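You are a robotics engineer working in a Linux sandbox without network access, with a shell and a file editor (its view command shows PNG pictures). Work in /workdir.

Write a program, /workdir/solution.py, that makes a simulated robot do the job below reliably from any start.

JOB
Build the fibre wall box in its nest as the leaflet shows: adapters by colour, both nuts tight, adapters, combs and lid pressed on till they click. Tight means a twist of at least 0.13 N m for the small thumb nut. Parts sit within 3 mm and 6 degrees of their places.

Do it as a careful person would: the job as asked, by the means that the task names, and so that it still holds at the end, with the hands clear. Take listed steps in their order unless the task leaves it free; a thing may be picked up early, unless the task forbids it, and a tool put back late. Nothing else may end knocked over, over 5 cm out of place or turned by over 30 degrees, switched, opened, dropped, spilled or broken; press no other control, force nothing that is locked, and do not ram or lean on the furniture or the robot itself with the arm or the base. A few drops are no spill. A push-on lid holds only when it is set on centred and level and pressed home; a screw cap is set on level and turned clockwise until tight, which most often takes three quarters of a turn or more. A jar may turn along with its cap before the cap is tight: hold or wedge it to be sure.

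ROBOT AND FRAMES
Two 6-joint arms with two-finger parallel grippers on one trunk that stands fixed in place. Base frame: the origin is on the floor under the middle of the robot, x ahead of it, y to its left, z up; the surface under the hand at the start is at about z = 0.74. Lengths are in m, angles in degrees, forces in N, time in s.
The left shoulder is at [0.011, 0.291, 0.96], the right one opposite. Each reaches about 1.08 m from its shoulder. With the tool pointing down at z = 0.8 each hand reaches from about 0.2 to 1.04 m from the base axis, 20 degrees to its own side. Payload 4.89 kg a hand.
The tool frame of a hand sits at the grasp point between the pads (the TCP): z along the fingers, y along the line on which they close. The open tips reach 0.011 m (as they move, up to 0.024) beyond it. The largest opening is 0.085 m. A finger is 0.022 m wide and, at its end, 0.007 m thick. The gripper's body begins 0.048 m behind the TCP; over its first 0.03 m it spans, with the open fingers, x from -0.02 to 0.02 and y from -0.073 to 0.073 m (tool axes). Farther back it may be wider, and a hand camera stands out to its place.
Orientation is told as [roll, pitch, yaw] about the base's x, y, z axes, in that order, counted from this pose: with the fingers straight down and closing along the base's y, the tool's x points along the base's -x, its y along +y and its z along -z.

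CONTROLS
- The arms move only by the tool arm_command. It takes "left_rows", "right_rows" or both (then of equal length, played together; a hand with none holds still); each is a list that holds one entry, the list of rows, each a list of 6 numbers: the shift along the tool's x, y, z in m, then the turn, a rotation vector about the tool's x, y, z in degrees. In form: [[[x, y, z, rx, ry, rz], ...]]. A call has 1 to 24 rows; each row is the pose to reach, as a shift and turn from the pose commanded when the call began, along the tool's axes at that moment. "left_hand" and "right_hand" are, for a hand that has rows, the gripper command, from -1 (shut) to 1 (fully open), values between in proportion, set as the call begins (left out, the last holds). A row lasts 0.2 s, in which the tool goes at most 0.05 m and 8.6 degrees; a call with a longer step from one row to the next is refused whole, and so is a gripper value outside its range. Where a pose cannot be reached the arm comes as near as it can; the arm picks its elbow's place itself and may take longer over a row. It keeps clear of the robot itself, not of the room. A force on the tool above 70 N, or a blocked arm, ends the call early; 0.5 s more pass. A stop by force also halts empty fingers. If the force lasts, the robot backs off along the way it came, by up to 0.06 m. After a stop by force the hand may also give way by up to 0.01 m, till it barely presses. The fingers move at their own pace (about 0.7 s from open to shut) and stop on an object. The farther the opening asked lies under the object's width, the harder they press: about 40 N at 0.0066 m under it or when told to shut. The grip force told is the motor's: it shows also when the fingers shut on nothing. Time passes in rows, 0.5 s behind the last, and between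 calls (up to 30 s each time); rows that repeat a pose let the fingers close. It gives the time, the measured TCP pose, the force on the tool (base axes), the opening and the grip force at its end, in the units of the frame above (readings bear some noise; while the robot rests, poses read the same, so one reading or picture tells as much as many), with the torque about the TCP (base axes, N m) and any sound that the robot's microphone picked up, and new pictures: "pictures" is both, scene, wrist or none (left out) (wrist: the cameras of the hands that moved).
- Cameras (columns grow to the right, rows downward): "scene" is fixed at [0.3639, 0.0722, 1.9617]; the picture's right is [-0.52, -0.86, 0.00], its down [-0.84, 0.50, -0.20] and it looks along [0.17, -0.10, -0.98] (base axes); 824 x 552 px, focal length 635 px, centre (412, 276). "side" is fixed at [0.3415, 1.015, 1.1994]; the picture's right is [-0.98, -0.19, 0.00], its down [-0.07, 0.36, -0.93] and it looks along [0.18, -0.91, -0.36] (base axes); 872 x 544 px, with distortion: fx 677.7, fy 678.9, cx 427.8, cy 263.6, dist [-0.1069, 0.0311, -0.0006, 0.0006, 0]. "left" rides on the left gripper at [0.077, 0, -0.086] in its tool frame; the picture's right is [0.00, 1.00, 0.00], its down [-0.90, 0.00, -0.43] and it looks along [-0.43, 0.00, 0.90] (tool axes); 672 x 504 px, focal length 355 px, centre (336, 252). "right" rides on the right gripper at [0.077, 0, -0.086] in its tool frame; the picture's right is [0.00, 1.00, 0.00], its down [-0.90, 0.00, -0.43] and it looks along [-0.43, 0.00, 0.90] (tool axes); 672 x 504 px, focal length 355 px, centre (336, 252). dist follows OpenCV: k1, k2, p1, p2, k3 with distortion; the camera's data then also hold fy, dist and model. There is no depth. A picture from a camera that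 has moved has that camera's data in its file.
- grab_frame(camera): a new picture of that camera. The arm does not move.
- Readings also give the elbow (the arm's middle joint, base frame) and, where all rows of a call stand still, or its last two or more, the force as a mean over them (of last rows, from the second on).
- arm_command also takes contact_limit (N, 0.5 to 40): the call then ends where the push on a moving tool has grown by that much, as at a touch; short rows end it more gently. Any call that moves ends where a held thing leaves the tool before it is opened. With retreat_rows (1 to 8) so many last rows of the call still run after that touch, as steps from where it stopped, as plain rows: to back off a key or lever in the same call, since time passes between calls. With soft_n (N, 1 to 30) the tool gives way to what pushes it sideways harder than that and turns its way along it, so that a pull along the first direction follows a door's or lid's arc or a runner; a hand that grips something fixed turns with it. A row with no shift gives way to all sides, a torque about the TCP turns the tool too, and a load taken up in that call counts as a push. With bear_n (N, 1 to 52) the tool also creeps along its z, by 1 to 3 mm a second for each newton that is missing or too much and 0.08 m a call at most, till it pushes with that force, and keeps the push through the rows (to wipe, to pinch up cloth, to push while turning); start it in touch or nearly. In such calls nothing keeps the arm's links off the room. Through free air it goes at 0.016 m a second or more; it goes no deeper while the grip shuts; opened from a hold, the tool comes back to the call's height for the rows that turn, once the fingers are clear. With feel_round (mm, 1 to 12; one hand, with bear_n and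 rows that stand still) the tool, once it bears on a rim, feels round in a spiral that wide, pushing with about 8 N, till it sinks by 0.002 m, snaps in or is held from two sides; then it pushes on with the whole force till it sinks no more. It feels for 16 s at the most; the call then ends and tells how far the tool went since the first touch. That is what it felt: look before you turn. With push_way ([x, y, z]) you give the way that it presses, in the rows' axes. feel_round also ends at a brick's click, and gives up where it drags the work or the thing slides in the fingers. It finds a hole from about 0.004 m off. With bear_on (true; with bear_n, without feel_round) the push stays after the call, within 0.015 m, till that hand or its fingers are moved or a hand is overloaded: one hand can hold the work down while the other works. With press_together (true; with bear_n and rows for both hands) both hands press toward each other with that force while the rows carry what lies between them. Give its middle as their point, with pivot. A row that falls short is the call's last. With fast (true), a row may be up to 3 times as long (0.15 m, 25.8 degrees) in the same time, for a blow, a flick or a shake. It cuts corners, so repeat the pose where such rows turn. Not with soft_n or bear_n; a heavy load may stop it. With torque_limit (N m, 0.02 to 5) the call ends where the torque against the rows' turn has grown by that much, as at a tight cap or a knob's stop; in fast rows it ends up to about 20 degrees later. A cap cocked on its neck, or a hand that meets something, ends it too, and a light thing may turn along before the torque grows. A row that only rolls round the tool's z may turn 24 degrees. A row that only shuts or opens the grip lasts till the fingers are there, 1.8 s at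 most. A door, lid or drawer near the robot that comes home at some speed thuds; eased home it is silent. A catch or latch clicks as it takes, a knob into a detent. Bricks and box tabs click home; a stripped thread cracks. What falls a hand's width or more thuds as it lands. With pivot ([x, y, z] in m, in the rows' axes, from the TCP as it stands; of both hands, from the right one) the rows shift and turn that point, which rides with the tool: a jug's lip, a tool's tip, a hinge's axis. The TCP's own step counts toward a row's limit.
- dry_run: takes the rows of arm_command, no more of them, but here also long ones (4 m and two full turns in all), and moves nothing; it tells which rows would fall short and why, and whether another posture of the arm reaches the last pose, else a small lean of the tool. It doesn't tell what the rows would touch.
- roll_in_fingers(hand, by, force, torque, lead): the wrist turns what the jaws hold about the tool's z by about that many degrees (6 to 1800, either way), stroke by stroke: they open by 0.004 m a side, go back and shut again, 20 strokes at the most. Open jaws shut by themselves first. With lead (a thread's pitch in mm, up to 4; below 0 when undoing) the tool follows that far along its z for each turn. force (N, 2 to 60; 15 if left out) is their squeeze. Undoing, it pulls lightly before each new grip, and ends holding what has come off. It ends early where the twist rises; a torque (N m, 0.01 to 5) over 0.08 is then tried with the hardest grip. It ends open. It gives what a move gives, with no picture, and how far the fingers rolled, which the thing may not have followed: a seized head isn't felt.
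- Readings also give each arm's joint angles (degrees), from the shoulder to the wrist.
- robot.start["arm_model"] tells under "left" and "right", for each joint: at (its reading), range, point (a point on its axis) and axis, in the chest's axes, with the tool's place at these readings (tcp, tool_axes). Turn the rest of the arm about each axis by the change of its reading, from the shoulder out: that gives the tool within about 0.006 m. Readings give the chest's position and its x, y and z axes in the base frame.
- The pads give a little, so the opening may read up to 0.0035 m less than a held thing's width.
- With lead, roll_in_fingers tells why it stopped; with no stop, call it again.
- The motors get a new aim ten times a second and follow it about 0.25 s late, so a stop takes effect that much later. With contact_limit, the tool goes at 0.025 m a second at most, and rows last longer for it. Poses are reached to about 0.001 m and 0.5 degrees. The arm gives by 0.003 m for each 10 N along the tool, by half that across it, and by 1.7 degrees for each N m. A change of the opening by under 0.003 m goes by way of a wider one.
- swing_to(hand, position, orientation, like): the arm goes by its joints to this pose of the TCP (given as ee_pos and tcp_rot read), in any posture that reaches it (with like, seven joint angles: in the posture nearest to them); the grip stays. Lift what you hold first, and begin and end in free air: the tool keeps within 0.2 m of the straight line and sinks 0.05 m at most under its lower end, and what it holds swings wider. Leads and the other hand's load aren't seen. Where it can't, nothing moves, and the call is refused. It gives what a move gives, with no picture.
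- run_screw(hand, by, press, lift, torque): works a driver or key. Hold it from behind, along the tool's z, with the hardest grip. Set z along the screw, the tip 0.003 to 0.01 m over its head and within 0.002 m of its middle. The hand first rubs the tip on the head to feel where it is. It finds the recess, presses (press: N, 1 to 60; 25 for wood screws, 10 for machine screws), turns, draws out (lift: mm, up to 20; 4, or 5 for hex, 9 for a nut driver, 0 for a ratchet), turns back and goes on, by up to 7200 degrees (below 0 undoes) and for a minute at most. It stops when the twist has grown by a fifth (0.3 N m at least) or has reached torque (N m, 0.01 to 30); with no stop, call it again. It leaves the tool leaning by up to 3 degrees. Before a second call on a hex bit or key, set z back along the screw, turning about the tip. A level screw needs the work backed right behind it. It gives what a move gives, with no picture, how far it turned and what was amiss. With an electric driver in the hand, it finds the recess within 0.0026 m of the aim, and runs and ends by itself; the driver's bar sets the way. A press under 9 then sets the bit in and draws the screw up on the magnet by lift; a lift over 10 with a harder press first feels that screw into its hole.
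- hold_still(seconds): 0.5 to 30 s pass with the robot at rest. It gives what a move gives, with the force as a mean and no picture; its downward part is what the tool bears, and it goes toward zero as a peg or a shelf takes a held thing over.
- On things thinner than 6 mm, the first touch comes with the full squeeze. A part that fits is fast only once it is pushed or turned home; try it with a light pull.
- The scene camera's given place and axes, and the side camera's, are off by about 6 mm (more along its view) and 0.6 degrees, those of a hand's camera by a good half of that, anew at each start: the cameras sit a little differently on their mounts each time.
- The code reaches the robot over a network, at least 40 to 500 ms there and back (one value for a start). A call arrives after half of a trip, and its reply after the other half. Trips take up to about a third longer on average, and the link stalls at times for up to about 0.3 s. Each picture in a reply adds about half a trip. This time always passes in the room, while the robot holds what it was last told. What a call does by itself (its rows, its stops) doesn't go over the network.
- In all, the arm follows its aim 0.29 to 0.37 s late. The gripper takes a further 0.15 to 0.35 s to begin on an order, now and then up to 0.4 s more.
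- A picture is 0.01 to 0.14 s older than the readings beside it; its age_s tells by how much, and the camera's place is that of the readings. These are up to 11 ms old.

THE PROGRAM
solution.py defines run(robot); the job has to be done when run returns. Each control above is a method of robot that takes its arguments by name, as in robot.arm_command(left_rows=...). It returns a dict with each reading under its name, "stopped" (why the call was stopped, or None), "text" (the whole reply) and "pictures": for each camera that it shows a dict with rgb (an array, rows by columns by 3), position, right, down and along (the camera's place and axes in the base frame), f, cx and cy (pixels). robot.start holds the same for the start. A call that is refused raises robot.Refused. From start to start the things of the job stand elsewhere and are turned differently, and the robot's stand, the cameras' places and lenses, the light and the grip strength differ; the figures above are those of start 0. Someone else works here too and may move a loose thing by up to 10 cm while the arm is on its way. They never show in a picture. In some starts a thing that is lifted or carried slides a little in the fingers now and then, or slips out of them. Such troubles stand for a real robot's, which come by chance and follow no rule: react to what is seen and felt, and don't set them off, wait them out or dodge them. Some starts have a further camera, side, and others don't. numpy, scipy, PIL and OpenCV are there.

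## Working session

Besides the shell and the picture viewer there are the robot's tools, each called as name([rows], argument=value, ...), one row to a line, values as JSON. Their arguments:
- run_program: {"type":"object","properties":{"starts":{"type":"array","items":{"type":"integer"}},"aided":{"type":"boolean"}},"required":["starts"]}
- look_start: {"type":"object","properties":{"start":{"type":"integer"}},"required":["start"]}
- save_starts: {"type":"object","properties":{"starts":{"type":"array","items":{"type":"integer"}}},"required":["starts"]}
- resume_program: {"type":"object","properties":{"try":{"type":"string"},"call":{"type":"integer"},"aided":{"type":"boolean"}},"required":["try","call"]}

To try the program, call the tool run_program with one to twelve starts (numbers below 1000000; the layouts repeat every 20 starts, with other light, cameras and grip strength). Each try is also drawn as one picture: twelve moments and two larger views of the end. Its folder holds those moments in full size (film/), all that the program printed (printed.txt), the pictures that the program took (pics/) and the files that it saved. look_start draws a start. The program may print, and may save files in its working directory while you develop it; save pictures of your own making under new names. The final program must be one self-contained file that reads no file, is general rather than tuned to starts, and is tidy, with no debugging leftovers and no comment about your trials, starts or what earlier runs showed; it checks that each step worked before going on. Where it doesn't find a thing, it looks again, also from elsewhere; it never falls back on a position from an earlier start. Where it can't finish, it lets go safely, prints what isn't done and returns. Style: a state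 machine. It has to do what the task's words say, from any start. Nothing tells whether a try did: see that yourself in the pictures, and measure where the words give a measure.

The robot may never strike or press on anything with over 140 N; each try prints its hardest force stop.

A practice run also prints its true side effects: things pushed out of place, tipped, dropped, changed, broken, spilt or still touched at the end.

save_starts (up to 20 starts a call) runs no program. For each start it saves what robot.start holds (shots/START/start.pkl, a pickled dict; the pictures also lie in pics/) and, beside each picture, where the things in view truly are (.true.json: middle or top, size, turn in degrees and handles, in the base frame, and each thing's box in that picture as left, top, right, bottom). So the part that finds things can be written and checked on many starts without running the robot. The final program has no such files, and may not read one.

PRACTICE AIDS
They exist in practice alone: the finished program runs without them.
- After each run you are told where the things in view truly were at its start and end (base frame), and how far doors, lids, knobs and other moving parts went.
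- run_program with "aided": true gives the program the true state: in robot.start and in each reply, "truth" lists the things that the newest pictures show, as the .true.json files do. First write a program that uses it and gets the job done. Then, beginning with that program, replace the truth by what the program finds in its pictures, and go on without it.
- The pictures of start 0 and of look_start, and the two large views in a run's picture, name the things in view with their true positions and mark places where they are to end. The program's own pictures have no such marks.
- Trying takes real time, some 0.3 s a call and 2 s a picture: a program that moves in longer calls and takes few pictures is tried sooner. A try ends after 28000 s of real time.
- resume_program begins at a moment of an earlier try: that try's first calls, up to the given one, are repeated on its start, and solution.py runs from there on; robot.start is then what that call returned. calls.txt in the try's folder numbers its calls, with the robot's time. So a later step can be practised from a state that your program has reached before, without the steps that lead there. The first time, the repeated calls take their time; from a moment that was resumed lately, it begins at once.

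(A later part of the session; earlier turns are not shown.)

run_program(starts=[1099,1016,1063,1036,1058,1057,1061,1015,1072,1034,1084,302], aided=true)

```text
start 1099: the program ran to its end; ended at 1000 s after 403 calls; force stops 0; side effects: none; picture: runs/027_start1099/film.png
truly, at the start (base frame, m): cable grommet middle [0.701, -0.335, 0.747], turned 0.0 degrees; cable grommet middle [0.873, -0.147, 0.747], turned -76.0 degrees; fibre spool middle [0.812, -0.157, 0.747], turned 91.0 degrees; fibre spool middle [0.55, -0.17, 0.747], turned 83.0 degrees; splitter module middle [0.833, -0.391, 0.746], turned -87.0 degrees; cable clamp bar middle [0.651, 0.183, 0.744], turned 178.0 degrees; white splice cassette middle [0.983, -0.288, 0.744], turned -178.0 degrees; cassette cover middle [0.904, -0.003, 0.744], turned -92.0 degrees; blue adapter middle [0.738, -0.126, 0.745], turned -51.0 degrees; blue adapter middle [0.765, -0.23, 0.745], turned 129.0 degrees; green adapter middle [0.645, -0.403, 0.745], turned 153.0 degrees; green adapter middle [0.669, -0.197, 0.745], turned 77.0 degrees; small thumb nut middle [0.577, 0.14, 0.746], turned -48.0 degrees; small thumb nut middle [0.583, 0.255, 0.746], turned -123.0 degrees; splice comb middle [0.548, -0.236, 0.745], turned 152.0 degrees; splice comb middle [0.592, -0.291, 0.745], turned -159.0 degrees
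truly, at the end (base frame, m): cable grommet middle [0.664, 0.087, 0.757], turned 90.0 degrees; cable grommet middle [0.664, 0.121, 0.757], turned -90.0 degrees; fibre spool middle [0.783, -0.027, 0.757], turned 88.0 degrees; fibre spool middle [0.783, 0.117, 0.757], turned 83.0 degrees; splitter module middle [0.783, 0.046, 0.756], turned 90.0 degrees; cable clamp bar middle [0.697, 0.105, 0.76], turned -90.0 degrees; white splice cassette middle [0.783, 0.045, 0.769], turned -90.0 degrees; cassette cover middle [0.783, 0.045, 0.778], turned -90.0 degrees; blue adapter middle [0.697, 0.009, 0.761], turned -90.0 degrees; blue adapter middle [0.697, 0.033, 0.761], turned 89.0 degrees; green adapter middle [0.697, -0.039, 0.761], turned -90.0 degrees; green adapter middle [0.697, -0.015, 0.761], turned 90.0 degrees; small thumb nut middle [0.697, 0.075, 0.77], turned -154.0 degrees; small thumb nut middle [0.697, 0.133, 0.77], turned -141.0 degrees; splice comb middle [0.783, 0.073, 0.774], turned 90.0 degrees; splice comb middle [0.783, 0.017, 0.774], turned -90.0 degrees
The box is built.

start 1016: the program ran to its end; ended at 895 s after 369 calls; force stops 0; side effects: none; picture: runs/027_start1016/film.png
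truly, at the start (base frame, m): cable grommet middle [0.783, -0.176, 0.747], turned -21.0 degrees; cable grommet middle [0.55, 0.069, 0.747], turned 71.0 degrees; fibre spool middle [0.619, 0.123, 0.747], turned 81.0 degrees; fibre spool middle [0.923, -0.351, 0.747], turned -108.0 degrees; splitter module middle [0.834, -0.271, 0.746], turned -51.0 degrees; cable clamp bar middle [0.566, 0.414, 0.744], turned 14.0 degrees; white splice cassette middle [0.897, -0.115, 0.744], turned -92.0 degrees; cassette cover middle [0.919, 0.094, 0.744], turned -86.0 degrees; blue adapter middle [0.621, -0.049, 0.745], turned -54.0 degrees; blue adapter middle [0.635, -0.123, 0.745], turned -119.0 degrees; green adapter middle [0.75, -0.314, 0.745], turned -41.0 degrees; green adapter middle [0.698, -0.218, 0.745], turned -68.0 degrees; small thumb nut middle [0.588, 0.323, 0.746], turned -167.0 degrees; small thumb nut middle [0.624, 0.37, 0.746], turned -88.0 degrees; splice comb middle [0.572, -0.157, 0.745], turned 89.0 degrees; splice comb middle [0.49, -0.213, 0.745], turned -173.0 degrees
truly, at the end (base frame, m): cable grommet middle [0.664, 0.122, 0.757], turned 90.0 degrees; cable grommet middle [0.664, 0.088, 0.757], turned -90.0 degrees; fibre spool middle [0.783, -0.026, 0.757], turned 156.0 degrees; fibre spool middle [0.784, 0.118, 0.757], turned -108.0 degrees; splitter module middle [0.783, 0.046, 0.756], turned 90.0 degrees; cable clamp bar middle [0.698, 0.105, 0.76], turned -90.0 degrees; white splice cassette middle [0.783, 0.045, 0.769], turned -90.0 degrees; cassette cover middle [0.784, 0.046, 0.778], turned -90.0 degrees; blue adapter middle [0.697, 0.01, 0.761], turned 89.0 degrees; blue adapter middle [0.697, 0.034, 0.761], turned -90.0 degrees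; green adapter middle [0.698, -0.038, 0.761], turned 91.0 degrees; green adapter middle [0.698, -0.014, 0.761], turned -90.0 degrees; small thumb nut middle [0.697, 0.076, 0.77], turned 178.0 degrees; small thumb nut middle [0.697, 0.134, 0.77], turned -106.0 degrees; splice comb middle [0.783, 0.017, 0.774], turned 90.0 degrees; splice comb middle [0.783, 0.073, 0.774], turned 91.0 degrees
The box is built.

start 1063: the program ran to its end; ended at 1026 s after 377 calls; force stops 0; side effects: none; picture: runs/027_start1063/film.png
truly, at the start (base frame, m): cable grommet middle [0.538, 0.129, 0.747], turned -50.0 degrees; cable grommet middle [0.797, -0.456, 0.747], turned 33.0 degrees; fibre spool middle [0.876, -0.375, 0.747], turned 122.0 degrees; fibre spool middle [0.599, 0.133, 0.747], turned -24.0 degrees; splitter module middle [0.549, -0.41, 0.746], turned 77.0 degrees; cable clamp bar middle [0.692, 0.258, 0.744], turned -109.0 degrees; white splice cassette middle [0.939, -0.28, 0.744], turned -174.0 degrees; cassette cover middle [0.904, 0.006, 0.744], turned 108.0 degrees; blue adapter middle [0.786, -0.202, 0.745], turned -157.0 degrees; blue adapter middle [0.723, -0.248, 0.745], turned -107.0 degrees; green adapter middle [0.627, -0.316, 0.745], turned -118.0 degrees; green adapter middle [0.612, -0.122, 0.745], turned 65.0 degrees; small thumb nut middle [0.517, 0.224, 0.746], turned 177.0 degrees; small thumb nut middle [0.468, 0.283, 0.746], turned 103.0 degrees; splice comb middle [0.47, -0.118, 0.745], turned 142.0 degrees; splice comb middle [0.651, -0.367, 0.745], turned 123.0 degrees
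truly, at the end (base frame, m): cable grommet middle [0.663, 0.087, 0.757], turned -90.0 degrees; cable grommet middle [0.663, 0.121, 0.757], turned 90.0 degrees; fibre spool middle [0.783, -0.027, 0.757], turned -149.0 degrees; fibre spool middle [0.782, 0.117, 0.757], turned -24.0 degrees; splitter module middle [0.783, 0.045, 0.756], turned 90.0 degrees; cable clamp bar middle [0.696, 0.105, 0.76], turned 90.0 degrees; white splice cassette middle [0.782, 0.045, 0.769], turned -90.0 degrees; cassette cover middle [0.783, 0.045, 0.778], turned -90.0 degrees; blue adapter middle [0.697, 0.033, 0.761], turned -90.0 degrees; blue adapter middle [0.697, 0.009, 0.761], turned -89.0 degrees; green adapter middle [0.697, -0.039, 0.761], turned -90.0 degrees; green adapter middle [0.697, -0.015, 0.761], turned 90.0 degrees; small thumb nut middle [0.697, 0.075, 0.77], turned -111.0 degrees; small thumb nut middle [0.697, 0.133, 0.77], turned 86.0 degrees; splice comb middle [0.782, 0.073, 0.774], turned 90.0 degrees; splice comb middle [0.782, 0.017, 0.774], turned 91.0 degrees
The box is built.

start 1036: the program ran to its end; ended at 911 s after 365 calls; force stops 0; side effects: none; picture: runs/027_start1036/film.png
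truly, at the start (base frame, m): cable grommet middle [0.782, -0.176, 0.747], turned -21.0 degrees; cable grommet middle [0.55, 0.069, 0.747], turned 71.0 degrees; fibre spool middle [0.619, 0.123, 0.747], turned 81.0 degrees; fibre spool middle [0.923, -0.351, 0.747], turned -109.0 degrees; splitter module middle [0.834, -0.271, 0.746], turned -51.0 degrees; cable clamp bar middle [0.567, 0.414, 0.744], turned 14.0 degrees; white splice cassette middle [0.897, -0.115, 0.744], turned -92.0 degrees; cassette cover middle [0.919, 0.094, 0.744], turned -86.0 degrees; blue adapter middle [0.621, -0.049, 0.745], turned -54.0 degrees; blue adapter middle [0.635, -0.124, 0.745], turned -119.0 degrees; green adapter middle [0.75, -0.314, 0.745], turned -41.0 degrees; green adapter middle [0.698, -0.218, 0.745], turned -68.0 degrees; small thumb nut middle [0.588, 0.323, 0.746], turned -167.0 degrees; small thumb nut middle [0.624, 0.37, 0.746], turned -88.0 degrees; splice comb middle [0.572, -0.158, 0.745], turned 89.0 degrees; splice comb middle [0.49, -0.214, 0.745], turned -173.0 degrees
truly, at the end (base frame, m): cable grommet middle [0.664, 0.121, 0.757], turned 90.0 degrees; cable grommet middle [0.664, 0.087, 0.757], turned -90.0 degrees; fibre spool middle [0.784, -0.027, 0.757], turned 156.0 degrees; fibre spool middle [0.784, 0.117, 0.757], turned -18.0 degrees; splitter module middle [0.783, 0.045, 0.756], turned 90.0 degrees; cable clamp bar middle [0.698, 0.103, 0.76], turned -90.0 degrees; white splice cassette middle [0.783, 0.045, 0.769], turned -90.0 degrees; cassette cover middle [0.784, 0.044, 0.778], turned -90.0 degrees; blue adapter middle [0.697, 0.009, 0.761], turned 90.0 degrees; blue adapter middle [0.697, 0.033, 0.761], turned -90.0 degrees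; green adapter middle [0.697, -0.039, 0.761], turned 89.0 degrees; green adapter middle [0.697, -0.015, 0.761], turned -90.0 degrees; small thumb nut middle [0.697, 0.075, 0.77], turned 179.0 degrees; small thumb nut middle [0.697, 0.133, 0.77], turned -109.0 degrees; splice comb middle [0.783, 0.017, 0.774], turned 91.0 degrees; splice comb middle [0.783, 0.073, 0.774], turned 90.0 degrees
The box is built.

start 1058: the program ran to its end; ended at 936 s after 394 calls; force stops 0; side effects: none; picture: runs/027_start1058/film.png
truly, at the start (base frame, m): cable grommet middle [0.645, -0.043, 0.747], turned -72.0 degrees; cable grommet middle [0.871, -0.292, 0.747], turned -68.0 degrees; fibre spool middle [0.946, -0.205, 0.747], turned 30.0 degrees; fibre spool middle [0.603, -0.449, 0.747], turned -175.0 degrees; splitter module middle [0.811, -0.368, 0.746], turned -33.0 degrees; cable clamp bar middle [0.697, 0.452, 0.744], turned -56.0 degrees; white splice cassette middle [1.028, -0.315, 0.744], turned 25.0 degrees; cassette cover middle [0.933, -0.006, 0.744], turned -92.0 degrees; blue adapter middle [0.835, -0.184, 0.745], turned 149.0 degrees; blue adapter middle [0.783, -0.164, 0.745], turned -18.0 degrees; green adapter middle [0.68, -0.419, 0.745], turned 3.0 degrees; green adapter middle [0.767, -0.237, 0.745], turned -78.0 degrees; small thumb nut middle [0.641, 0.189, 0.746], turned 67.0 degrees; small thumb nut middle [0.664, 0.338, 0.746], turned 55.0 degrees; splice comb middle [0.709, -0.311, 0.745], turned -121.0 degrees; splice comb middle [0.531, -0.324, 0.745], turned 11.0 degrees
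truly, at the end (base frame, m): cable grommet middle [0.713, 0.037, 0.757], turned -89.0 degrees; cable grommet middle [0.713, 0.071, 0.757], turned 91.0 degrees; fibre spool middle [0.833, -0.077, 0.757], turned 120.0 degrees; fibre spool middle [0.832, 0.067, 0.757], turned 95.0 degrees; splitter module middle [0.832, -0.005, 0.756], turned 90.0 degrees; cable clamp bar middle [0.747, 0.053, 0.76], turned -90.0 degrees; white splice cassette middle [0.833, -0.005, 0.769], turned 90.0 degrees; cassette cover middle [0.833, -0.005, 0.778], turned 90.0 degrees; blue adapter middle [0.747, -0.017, 0.761], turned -90.0 degrees; blue adapter middle [0.747, -0.041, 0.761], turned 90.0 degrees; green adapter middle [0.747, -0.065, 0.761], turned 89.0 degrees; green adapter middle [0.747, -0.089, 0.761], turned -90.0 degrees; small thumb nut middle [0.747, 0.025, 0.77], turned 141.0 degrees; small thumb nut middle [0.747, 0.083, 0.77], turned 37.0 degrees; splice comb middle [0.833, -0.033, 0.774], turned -90.0 degrees; splice comb middle [0.833, 0.023, 0.774], turned -90.0 degrees
The box is built.

start 1057: the program ran to its end; ended at 919 s after 416 calls; force stops 0; side effects: none; picture: runs/027_start1057/film.png
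truly, at the start (base frame, m): cable grommet middle [0.61, -0.103, 0.747], turned -9.0 degrees; cable grommet middle [0.669, -0.102, 0.747], turned 34.0 degrees; fibre spool middle [0.555, 0.091, 0.747], turned 175.0 degrees; fibre spool middle [0.892, -0.216, 0.747], turned 87.0 degrees; splitter module middle [0.624, -0.308, 0.746], turned 17.0 degrees; cable clamp bar middle [0.675, 0.472, 0.744], turned 0.0 degrees; white splice cassette middle [0.865, -0.404, 0.744], turned -91.0 degrees; cassette cover middle [0.898, -0.024, 0.744], turned -87.0 degrees; blue adapter middle [0.759, -0.153, 0.745], turned -102.0 degrees; blue adapter middle [0.802, -0.198, 0.745], turned -114.0 degrees; green adapter middle [0.812, -0.263, 0.745], turned 21.0 degrees; green adapter middle [0.77, -0.11, 0.745], turned -77.0 degrees; small thumb nut middle [0.722, 0.208, 0.746], turned 12.0 degrees; small thumb nut middle [0.633, 0.272, 0.746], turned -58.0 degrees; splice comb middle [0.534, -0.149, 0.745], turned -134.0 degrees; splice comb middle [0.664, -0.413, 0.745], turned 2.0 degrees
truly, at the end (base frame, m): cable grommet middle [0.664, 0.088, 0.757], turned -90.0 degrees; cable grommet middle [0.664, 0.122, 0.757], turned 90.0 degrees; fibre spool middle [0.783, 0.118, 0.757], turned 175.0 degrees; fibre spool middle [0.784, -0.027, 0.757], turned 87.0 degrees; splitter module middle [0.784, 0.046, 0.756], turned 90.0 degrees; cable clamp bar middle [0.697, 0.104, 0.76], turned -90.0 degrees; white splice cassette middle [0.784, 0.046, 0.769], turned -90.0 degrees; cassette cover middle [0.784, 0.045, 0.778], turned -90.0 degrees; blue adapter middle [0.697, 0.01, 0.761], turned -90.0 degrees; blue adapter middle [0.697, 0.034, 0.761], turned -91.0 degrees; green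 adapter middle [0.698, -0.014, 0.761], turned 90.0 degrees; green adapter middle [0.698, -0.038, 0.761], turned -91.0 degrees; small thumb nut middle [0.697, 0.076, 0.77], turned 84.0 degrees; small thumb nut middle [0.697, 0.134, 0.77], turned -76.0 degrees; splice comb middle [0.784, 0.074, 0.774], turned 90.0 degrees; splice comb middle [0.784, 0.018, 0.774], turned 90.0 degrees
Setback in CARRY: the part has slid in the fingers
The box is built.

start 1061: the program ran to its end; ended at 860 s after 354 calls; force stops 0; side effects: none; picture: runs/027_start1061/film.png
truly, at the start (base frame, m): cable grommet middle [0.418, -0.209, 0.747], turned 82.0 degrees; cable grommet middle [0.527, -0.151, 0.747], turned -166.0 degrees; fibre spool middle [0.55, -0.061, 0.747], turned 38.0 degrees; fibre spool middle [0.758, -0.463, 0.747], turned 122.0 degrees; splitter module middle [0.764, -0.2, 0.746], turned -163.0 degrees; cable clamp bar middle [0.61, 0.348, 0.744], turned -117.0 degrees; white splice cassette middle [0.873, -0.16, 0.744], turned 89.0 degrees; cassette cover middle [0.844, 0.028, 0.744], turned -89.0 degrees; blue adapter middle [0.678, -0.187, 0.745], turned -106.0 degrees; blue adapter middle [0.631, -0.315, 0.745], turned -145.0 degrees; green adapter middle [0.798, -0.286, 0.745], turned -154.0 degrees; green adapter middle [0.619, -0.264, 0.745], turned -102.0 degrees; small thumb nut middle [0.584, 0.206, 0.746], turned -93.0 degrees; small thumb nut middle [0.467, 0.274, 0.746], turned -1.0 degrees; splice comb middle [0.608, -0.203, 0.745], turned 177.0 degrees; splice comb middle [0.666, -0.381, 0.745], turned 50.0 degrees
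truly, at the end (base frame, m): cable grommet middle [0.614, 0.071, 0.757], turned 91.0 degrees; cable grommet middle [0.614, 0.037, 0.757], turned 90.0 degrees; fibre spool middle [0.733, 0.067, 0.757], turned 42.0 degrees; fibre spool middle [0.733, -0.077, 0.757], turned -148.0 degrees; splitter module middle [0.733, -0.005, 0.756], turned -90.0 degrees; cable clamp bar middle [0.648, 0.055, 0.76], turned 90.0 degrees; white splice cassette middle [0.733, -0.005, 0.769], turned 90.0 degrees; cassette cover middle [0.733, -0.005, 0.778], turned -90.0 degrees; blue adapter middle [0.647, -0.017, 0.761], turned -90.0 degrees; blue adapter middle [0.647, -0.041, 0.761], turned -91.0 degrees; green adapter middle [0.647, -0.089, 0.761], turned -90.0 degrees; green adapter middle [0.647, -0.065, 0.761], turned -90.0 degrees; small thumb nut middle [0.647, 0.025, 0.77], turned -23.0 degrees; small thumb nut middle [0.647, 0.083, 0.77], turned -38.0 degrees; splice comb middle [0.733, 0.023, 0.774], turned 89.0 degrees; splice comb middle [0.733, -0.033, 0.774], turned 90.0 degrees
The box is built.

start 1015: the program ran to its end; ended at 805 s after 361 calls; force stops 0; side effects: none; picture: runs/027_start1015/film.png
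truly, at the start (base frame, m): cable grommet middle [0.565, -0.085, 0.747], turned -103.0 degrees; cable grommet middle [0.564, -0.023, 0.747], turned -73.0 degrees; fibre spool middle [0.471, -0.021, 0.747], turned 153.0 degrees; fibre spool middle [0.728, -0.166, 0.747], turned -81.0 degrees; splitter module middle [0.485, -0.284, 0.746], turned 21.0 degrees; cable clamp bar middle [0.685, 0.209, 0.744], turned 134.0 degrees; white splice cassette middle [0.841, -0.348, 0.744], turned 121.0 degrees; cassette cover middle [0.853, 0.119, 0.744], turned -77.0 degrees; blue adapter middle [0.728, -0.11, 0.745], turned -66.0 degrees; blue adapter middle [0.715, -0.25, 0.745], turned -114.0 degrees; green adapter middle [0.648, -0.361, 0.745], turned -147.0 degrees; green adapter middle [0.652, -0.186, 0.745], turned 50.0 degrees; small thumb nut middle [0.518, 0.274, 0.746], turned -113.0 degrees; small thumb nut middle [0.551, 0.335, 0.746], turned 104.0 degrees; splice comb middle [0.586, -0.168, 0.745], turned 113.0 degrees; splice comb middle [0.598, -0.276, 0.745], turned 125.0 degrees
truly, at the end (base frame, m): cable grommet middle [0.614, 0.121, 0.757], turned -89.0 degrees; cable grommet middle [0.614, 0.087, 0.757], turned -90.0 degrees; fibre spool middle [0.733, 0.117, 0.757], turned 153.0 degrees; fibre spool middle [0.733, -0.027, 0.757], turned -81.0 degrees; splitter module middle [0.733, 0.045, 0.756], turned 90.0 degrees; cable clamp bar middle [0.647, 0.105, 0.76], turned 90.0 degrees; white splice cassette middle [0.733, 0.046, 0.769], turned 90.0 degrees; cassette cover middle [0.733, 0.045, 0.778], turned -90.0 degrees; blue adapter middle [0.647, 0.033, 0.761], turned -90.0 degrees; blue adapter middle [0.647, 0.009, 0.761], turned -90.0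 degrees; green adapter middle [0.647, -0.039, 0.761], turned -90.0 degrees; green adapter middle [0.647, -0.015, 0.761], turned 90.0 degrees; small thumb nut middle [0.647, 0.075, 0.77], turned -128.0 degrees; small thumb nut middle [0.647, 0.133, 0.77], turned 87.0 degrees; splice comb middle [0.733, 0.074, 0.774], turned 90.0 degrees; splice comb middle [0.733, 0.018, 0.774], turned 91.0 degrees
Setback in CARRY: the part has slid in the fingers
The box is built.

start 1072: the program ran to its end; ended at 1071 s after 394 calls; force stops 0; side effects: none; picture: runs/027_start1072/film.png
truly, at the start (base frame, m): cable grommet middle [0.512, 0.042, 0.747], turned -85.0 degrees; cable grommet middle [0.787, -0.226, 0.747], turned 126.0 degrees; fibre spool middle [0.715, -0.162, 0.747], turned 53.0 degrees; fibre spool middle [0.647, -0.426, 0.747], turned 130.0 degrees; splitter module middle [0.511, -0.153, 0.746], turned -23.0 degrees; cable clamp bar middle [0.389, 0.305, 0.744], turned -35.0 degrees; white splice cassette middle [0.871, -0.321, 0.744], turned 162.0 degrees; cassette cover middle [0.803, 0.051, 0.744], turned -99.0 degrees; blue adapter middle [0.623, -0.121, 0.745], turned -110.0 degrees; blue adapter middle [0.574, -0.293, 0.745], turned -176.0 degrees; green adapter middle [0.73, -0.264, 0.745], turned 1.0 degrees; green adapter middle [0.725, -0.097, 0.745], turned -3.0 degrees; small thumb nut middle [0.612, 0.396, 0.746], turned 162.0 degrees; small thumb nut middle [0.495, 0.386, 0.746], turned -163.0 degrees; splice comb middle [0.523, -0.227, 0.745], turned 165.0 degrees; splice comb middle [0.448, -0.373, 0.745], turned 2.0 degrees
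truly, at the end (base frame, m): cable grommet middle [0.564, 0.086, 0.757], turned -90.0 degrees; cable grommet middle [0.563, 0.12, 0.757], turned -89.0 degrees; fibre spool middle [0.683, 0.117, 0.757], turned 53.0 degrees; fibre spool middle [0.683, -0.027, 0.757], turned -50.0 degrees; splitter module middle [0.683, 0.045, 0.756], turned -90.0 degrees; cable clamp bar middle [0.597, 0.104, 0.76], turned -90.0 degrees; white splice cassette middle [0.683, 0.045, 0.769], turned -90.0 degrees; cassette cover middle [0.683, 0.044, 0.778], turned -90.0 degrees; blue adapter middle [0.597, 0.033, 0.761], turned -90.0 degrees; blue adapter middle [0.597, 0.009, 0.761], turned -90.0 degrees; green adapter middle [0.597, -0.015, 0.761], turned 90.0 degrees; green adapter middle [0.597, -0.039, 0.761], turned 90.0 degrees; small thumb nut middle [0.597, 0.075, 0.77], turned 148.0 degrees; small thumb nut middle [0.597, 0.133, 0.77], turned 178.0 degrees; splice comb middle [0.683, 0.073, 0.774], turned 89.0 degrees; splice comb middle [0.683, 0.017, 0.774], turned 89.0 degrees
Setback in APPROACH: the lid is not where it was
The box is built.

start 1034: the program ran to its end; ended at 1330 s after 582 calls; force stops 0; side effects: none; picture: runs/027_start1034/film.png
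truly, at the start (base frame, m): cable grommet middle [0.67, -0.263, 0.747], turned -104.0 degrees; cable grommet middle [0.804, -0.4, 0.747], turned -77.0 degrees; fibre spool middle [0.559, -0.116, 0.747], turned 75.0 degrees; fibre spool middle [0.831, -0.333, 0.747], turned -9.0 degrees; splitter module middle [0.54, -0.268, 0.746], turned -6.0 degrees; cable clamp bar middle [0.612, 0.071, 0.744], turned 64.0 degrees; white splice cassette middle [0.975, -0.283, 0.744], turned -35.0 degrees; cassette cover middle [0.912, -0.005, 0.744], turned 81.0 degrees; blue adapter middle [0.694, -0.142, 0.745], turned 155.0 degrees; blue adapter middle [0.76, -0.259, 0.745], turned -128.0 degrees; green adapter middle [0.839, -0.278, 0.745], turned -97.0 degrees; green adapter middle [0.843, -0.179, 0.745], turned -81.0 degrees; small thumb nut middle [0.543, 0.17, 0.746], turned 2.0 degrees; small thumb nut middle [0.542, 0.3, 0.746], turned -55.0 degrees; splice comb middle [0.552, -0.216, 0.745], turned -93.0 degrees; splice comb middle [0.691, -0.435, 0.745], turned -157.0 degrees
truly, at the end (base frame, m): cable grommet middle [0.664, 0.087, 0.757], turned -90.0 degrees; cable grommet middle [0.664, 0.121, 0.757], turned -90.0 degrees; fibre spool middle [0.783, 0.117, 0.757], turned 76.0 degrees; fibre spool middle [0.783, -0.027, 0.757], turned 81.0 degrees; splitter module middle [0.783, 0.045, 0.756], turned 90.0 degrees; cable clamp bar middle [0.697, 0.103, 0.76], turned 90.0 degrees; white splice cassette middle [0.783, 0.045, 0.769], turned 90.0 degrees; cassette cover middle [0.783, 0.045, 0.778], turned 90.0 degrees; blue adapter middle [0.697, 0.009, 0.761], turned -90.0 degrees; blue adapter middle [0.697, 0.033, 0.761], turned -90.0 degrees; green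 adapter middle [0.697, -0.015, 0.761], turned -90.0 degrees; green adapter middle [0.697, -0.039, 0.761], turned -90.0 degrees; small thumb nut middle [0.697, 0.075, 0.77], turned -101.0 degrees; small thumb nut middle [0.697, 0.133, 0.77], turned -77.0 degrees; splice comb middle [0.783, 0.073, 0.774], turned -90.0 degrees; splice comb middle [0.783, 0.017, 0.774], turned -90.0 degrees
Setback in GRASP: the fingers closed to 0 mm, not on the grommet
Setback in CARRY: stopped in row 15 (right hand): the held thing left the tool; the commanded pose is now the measured one
Setback in INSERT: cassette cover does not go into its seat
Setback in SET_ASIDE: stopped in row 6 (right hand): the held thing left the tool; the commanded pose is now the measured one
Setback in CARRY: stopped in row 9 (right hand): the held thing left the tool; the commanded pose is now the measured one
The box is built.

start 1084: the program ran to its end; ended at 913 s after 407 calls; force stops 0; side effects: none; picture: runs/027_start1084/film.png
truly, at the start (base frame, m): cable grommet middle [0.631, -0.398, 0.747], turned 154.0 degrees; cable grommet middle [0.768, -0.335, 0.747], turned -23.0 degrees; fibre spool middle [0.877, -0.459, 0.747], turned -124.0 degrees; fibre spool middle [0.677, -0.164, 0.747], turned 12.0 degrees; splitter module middle [0.941, -0.296, 0.746], turned 104.0 degrees; cable clamp bar middle [0.567, 0.005, 0.744], turned -69.0 degrees; white splice cassette middle [0.848, -0.287, 0.744], turned -94.0 degrees; cassette cover middle [0.911, -0.052, 0.744], turned -87.0 degrees; blue adapter middle [0.775, -0.158, 0.745], turned 176.0 degrees; blue adapter middle [0.703, -0.342, 0.745], turned -83.0 degrees; green adapter middle [0.735, -0.429, 0.745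], turned -121.0 degrees; green adapter middle [0.78, -0.246, 0.745], turned 140.0 degrees; small thumb nut middle [0.533, 0.199, 0.746], turned 80.0 degrees; small thumb nut middle [0.568, 0.31, 0.746], turned -26.0 degrees; splice comb middle [0.648, -0.246, 0.745], turned 35.0 degrees; splice comb middle [0.654, -0.33, 0.745], turned -167.0 degrees
truly, at the end (base frame, m): cable grommet middle [0.664, 0.038, 0.757], turned -90.0 degrees; cable grommet middle [0.664, 0.072, 0.757], turned 91.0 degrees; fibre spool middle [0.783, -0.076, 0.757], turned -33.0 degrees; fibre spool middle [0.782, 0.068, 0.757], turned 15.0 degrees; splitter module middle [0.783, -0.005, 0.756], turned -90.0 degrees; cable clamp bar middle [0.696, 0.054, 0.76], turned -90.0 degrees; white splice cassette middle [0.783, -0.005, 0.769], turned -90.0 degrees; cassette cover middle [0.783, -0.005, 0.778], turned -90.0 degrees; blue adapter middle [0.697, -0.04, 0.761], turned -90.0 degrees; blue adapter middle [0.697, -0.016, 0.761], turned -90.0 degrees; green adapter middle [0.697, -0.088, 0.761], turned -90.0 degrees; green adapter middle [0.697, -0.064, 0.761], turned -90.0 degrees; small thumb nut middle [0.697, 0.026, 0.77], turned -26.0 degrees; small thumb nut middle [0.697, 0.084, 0.77], turned -42.0 degrees; splice comb middle [0.783, -0.033, 0.774], turned 90.0 degrees; splice comb middle [0.783, 0.023, 0.774], turned 90.0 degrees
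Setback in CARRY: stopped in row 12 (right hand): the held thing left the tool; the commanded pose is now the measured one
Setback in CARRY: the part has slid in the fingers
The box is built.

start 302: the program ran to its end; ended at 1237 s after 520 calls; force stops 0; side effects: none; picture: runs/027_start302/film.png
truly, at the start (base frame, m): cable grommet middle [0.631, 0.106, 0.747], turned 109.0 degrees; cable grommet middle [0.925, -0.466, 0.747], turned 19.0 degrees; fibre spool middle [0.805, -0.353, 0.747], turned 1.0 degrees; fibre spool middle [0.701, -0.152, 0.747], turned -77.0 degrees; splitter module middle [0.799, -0.473, 0.746], turned -20.0 degrees; cable clamp bar middle [0.686, 0.268, 0.744], turned -136.0 degrees; white splice cassette middle [1.049, -0.29, 0.744], turned 161.0 degrees; cassette cover middle [0.954, 0.014, 0.744], turned -102.0 degrees; blue adapter middle [0.92, -0.122, 0.745], turned 41.0 degrees; blue adapter middle [0.814, -0.285, 0.745], turned 131.0 degrees; green adapter middle [0.634, -0.209, 0.745], turned 118.0 degrees; green adapter middle [0.865, -0.175, 0.745], turned -96.0 degrees; small thumb nut middle [0.668, 0.377, 0.746], turned -108.0 degrees; small thumb nut middle [0.581, 0.341, 0.746], turned -130.0 degrees; splice comb middle [0.525, -0.148, 0.745], turned 143.0 degrees; splice comb middle [0.522, -0.251, 0.745], turned -109.0 degrees
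truly, at the end (base frame, m): cable grommet middle [0.713, 0.088, 0.757], turned 91.0 degrees; cable grommet middle [0.712, 0.122, 0.757], turned 90.0 degrees; fibre spool middle [0.832, -0.026, 0.757], turned 91.0 degrees; fibre spool middle [0.832, 0.118, 0.757], turned -167.0 degrees; splitter module middle [0.833, 0.046, 0.756], turned 90.0 degrees; cable clamp bar middle [0.746, 0.105, 0.76], turned 90.0 degrees; white splice cassette middle [0.832, 0.046, 0.769], turned -90.0 degrees; cassette cover middle [0.832, 0.046, 0.778], turned 90.0 degrees; blue adapter middle [0.747, 0.01, 0.761], turned 90.0 degrees; blue adapter middle [0.747, 0.034, 0.761], turned 90.0 degrees; green adapter middle [0.747, -0.038, 0.761], turned 91.0 degrees; green adapter middle [0.747, -0.014, 0.761], turned -90.0 degrees; small thumb nut middle [0.747, 0.134, 0.77], turned -122.0 degrees; small thumb nut middle [0.747, 0.076, 0.77], turned -145.0 degrees; splice comb middle [0.832, 0.074, 0.774], turned 90.0 degrees; splice comb middle [0.832, 0.018, 0.774], turned -90.0 degrees
Setback in APPROACH: the blue adapter is not where it was
Setback in CARRY: the part is no longer in the fingers
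Setback in CARRY: stopped in row 16 (right hand): the held thing left the tool; the commanded pose is now the measured one
Setback in CARRY: the part has slid in the fingers
The box is built.
```

```bash
cd /workdir; ls; cat mk.sh; wc -l src/*.py solution.py; V=1 python3 an.py 027 2>&1 | tail -80
```

```text
an.py
ba0.py
boxP.pkl
boxP2.pkl
clean.py
colstat.py
crops.py
dev.py
dev.txt
ends.py
ev.sh
ex
fit2.py
fit3.py
fitmodel.py
lib.py
mk.sh
ortho.py
pics
reach.py
runs
sh.py
sheet.py
shots
show.sh
solution.py
src
start0
sub.py
t1.py
t10.py
t11.py
t12.py
t13.py
t14.py
t15.py
t16.py
t17.py
t18.py
t19.py
t2.py
t20.py
t21.py
t22.py
t23.py
t24.py
t25.py
t26.py
t27.py
t28.py
t29.py
t3.py
t30.py
t31.py
t32.py
t33.py
t34.py
t35.py
t36.py
t37.py
t38.py
t39.py
t4.py
t40.py
t41.py
t42.py
t43.py
t44.py
t5.py
t6.py
t7.py
t8.py
t9.py
tri.py
v
#!/bin/bash
# usage: mk.sh [dev files]   (appended after the program)
cd /workdir && cat src/a_geom.py src/b_model.py src/c_vision.py src/c2_find.py src/d_arm.py src/e_plan.py src/c3_stray.py src/f_job.py "$@" > solution.py && python3 -c "import solution"
   326 src/a_geom.py
   158 src/b_model.py
   163 src/c2_find.py
   154 src/c3_stray.py
   186 src/c_vision.py
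   187 src/d_arm.py
   326 src/e_plan.py
   405 src/f_job.py
    66 src/z_dev.py
  1971 solution.py
  3942 total
== runs/027_start1015 t 805 grip 26 built snaps 7 check max 1.1 1.0 min s 0.58
  ins -0.6 -0.5 0.0 0.2 0.1 0.0 0.0 3.6! 4.5! -0.3 4.3 3.1 -0.0 -0.2 -0.0 -0.1 1.5
   [540s splitter] Setback in CARRY: the part has slid in the fingers | A:splitter | S:splitter
== runs/027_start1016 t 894 grip 38 built snaps 7 check max 1.3 0.9 min s 0.71
  ins -0.2 0.0 0.1 0.1 -0.1 -0.3 0.1 4.8! 4.7! -0.2 2.6 2.9 -0.2 -0.2 -0.3 0.1 1.5
   A:blue adapter 2 | A:cassette cover
== runs/027_start1034 t 1330 grip 40 built snaps 7 check max 0.9 1.0 min s 0.62
  ins -0.3 -0.6 -0.2 -0.2 -0.0 -0.0 0.2 4.7! 4.7! -0.2 2.8 2.3 -0.1 0.1 0.1 5.5x9! -0.1 1.4
   [110s grommet 1] Setback in GRASP: the fingers closed to 0 mm, not on the grommet | S:grommet 1 | A:grommet 2 | [261s blue adapter 2] Setback in CARRY: stopped in row 15 (right hand): the held thing left the tool; the commanded pose is now the measured one | S:blue adapter 2 | A:blue adapter 2 | A:cassette | A:comb 2 | A:cassette cover | [975s cassette cover] Setback in INSERT: cassette cover does not go into its seat | A:cassette cover | [977s cassette cover] Setback in SET_ASIDE: stopped in row 6 (right hand): the held thing left the tool; the commanded pose is now the measured one | S:cassette cover | S:cassette cover | S:cassette cover | S:cassette cover | S:cassette cover | S:cassette cover | S:cassette cover | A:cassette cover | S:cassette cover | [1237s cassette cover] Setback in CARRY: stopped in row 9 (right hand): the held thing left the tool; the commanded pose is now the measured one | S:cassette cover
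== runs/027_start1036 t 911 grip 43 built snaps 7 check max 1.7 0.6 min s 0.71
  ins -0.4 -0.6 -0.0 0.0 0.1 0.1 0.2 4.8! 4.6! 0.0 3.2 3.5 -0.1 -0.1 -0.1 -0.1 1.1!
   A:blue adapter 2 | A:cassette cover
== runs/027_start1057 t 919 grip 36 built snaps 7 check max 1.3 0.8 min s 0.57
  ins -0.1 -0.1 0.2 0.2 0.2 -0.0 -0.1 4.7x2! 4.5! -0.1 2.9 5.1 -0.2 -0.2 -0.3 -0.2 1.5!
   A:grommet 2 | [566s splitter] Setback in CARRY: the part has slid in the fingers | A:splitter | S:splitter | A:cassette | A:comb 2 | A:cassette cover
== runs/027_start1058 t 935 grip 28 built snaps 7 check max 1.3 0.8 min s 0.76
  ins -0.6x2 -0.6 -0.0 -0.3 -0.1 0.3 0.2 4.1! 4.8! -0.3 2.5 4.6 -0.1 -0.2 0.1 -0.1 1.2
   A:spool 1 | A:spool 2 | A:cassette | A:cassette cover
== runs/027_start1061 t 860 grip 35 built snaps 7 check max 1.7 1.0 min s 0.66
  ins -0.6 -0.7 0.3 -0.2 0.0 -0.3 0.1 4.3! 4.3! -0.2 3.1 3.7 -0.1 -0.3 -0.3 -0.1 1.4
   A:spool 2
== runs/027_start1063 t 1026 grip 27 built snaps 7 check max 1.0 1.3 min s 0.59
  ins -0.7 -1.0 -0.0 0.3 0.0 -0.1 0.1 5.0! 4.6! -0.4 0.6 1.8 -0.1 0.0 -0.1 -0.4 1.2
   A:grommet 2 | A:splitter | A:cassette cover
== runs/027_start1072 t 1071 grip 25 built snaps 7 check max 1.7 0.5 min s 0.66
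  ins -0.5x4 -0.7 -0.0 0.1 0.1! 0.1 0.1! 4.3x2! 4.8! -0.3 2.4 4.8 -0.2 -0.1 -0.1 -0.2 1.5
   A:green adapter 2 | A:clamp bar | A:spool 2 | [1030s lid] Setback in APPROACH: the lid is not where it was
== runs/027_start1084 t 912 grip 25 built snaps 7 check max 1.0 0.6 min s 0.57
  ins -0.3 -0.2 -0.2 -0.0 0.0 -0.1 -0.2 4.1! 4.4! 0.1 2.5 1.5 -0.2 0.1 -0.2 -0.0 1.3
   [136s grommet 2] Setback in CARRY: stopped in row 12 (right hand): the held thing left the tool; the commanded pose is now the measured one | S:grommet 2 | A:spool 2 | A:cassette cover | [843s lid] Setback in CARRY: the part has slid in the fingers | A:lid | S:lid
== runs/027_start1099 t 1000 grip 26 built snaps 7 check max 1.5 0.9 min s 0.67
  ins -0.7 -0.6 -0.1 -0.0 0.0 -0.1 0.0 4.5! 3.8x4! -0.0 2.5 3.4 -0.3 0.1 -0.2 0.1 1.4
   A:green adapter 2 | A:clamp bar | A:splitter | A:cassette | A:cassette cover
== runs/027_start302 t 1237 grip 24 built snaps 7 check max 1.2 0.8 min s 0.79
  ins -0.4x2 -0.5 -0.1 0.1 0.3 0.2 0.2x2 4.4! 4.6! -0.1 2.4x2 1.8 0.1 0.2 -0.2 -0.2 2.0
   A:grommet 2 | [210s blue adapter 2] Setback in APPROACH: the blue adapter is not where it was | A:blue adapter 2 | [304s green adapter 2] Setback in CARRY: the part is no longer in the fingers | S:green adapter 2 | A:green adapter 2 | S:green adapter 2 | A:splitter | [738s splitter] Setback in CARRY: stopped in row 16 (right hand): the held thing left the tool; the commanded pose is now the measured one | S:splitter | A:splitter | S:splitter | [846s splitter] Setback in CARRY: the part has slid in the fingers | A:splitter | S:splitter | A:cassette | [1081s comb 1]    #452 t1081 l n1 p[833.1  74.4 794.8] d[ 0.7 -0.3  0.3] a0.2 F[ 0.2 -0.1  0.6] T0.01 w33.2 g0 33.0 pop  | A:cassette cover
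```

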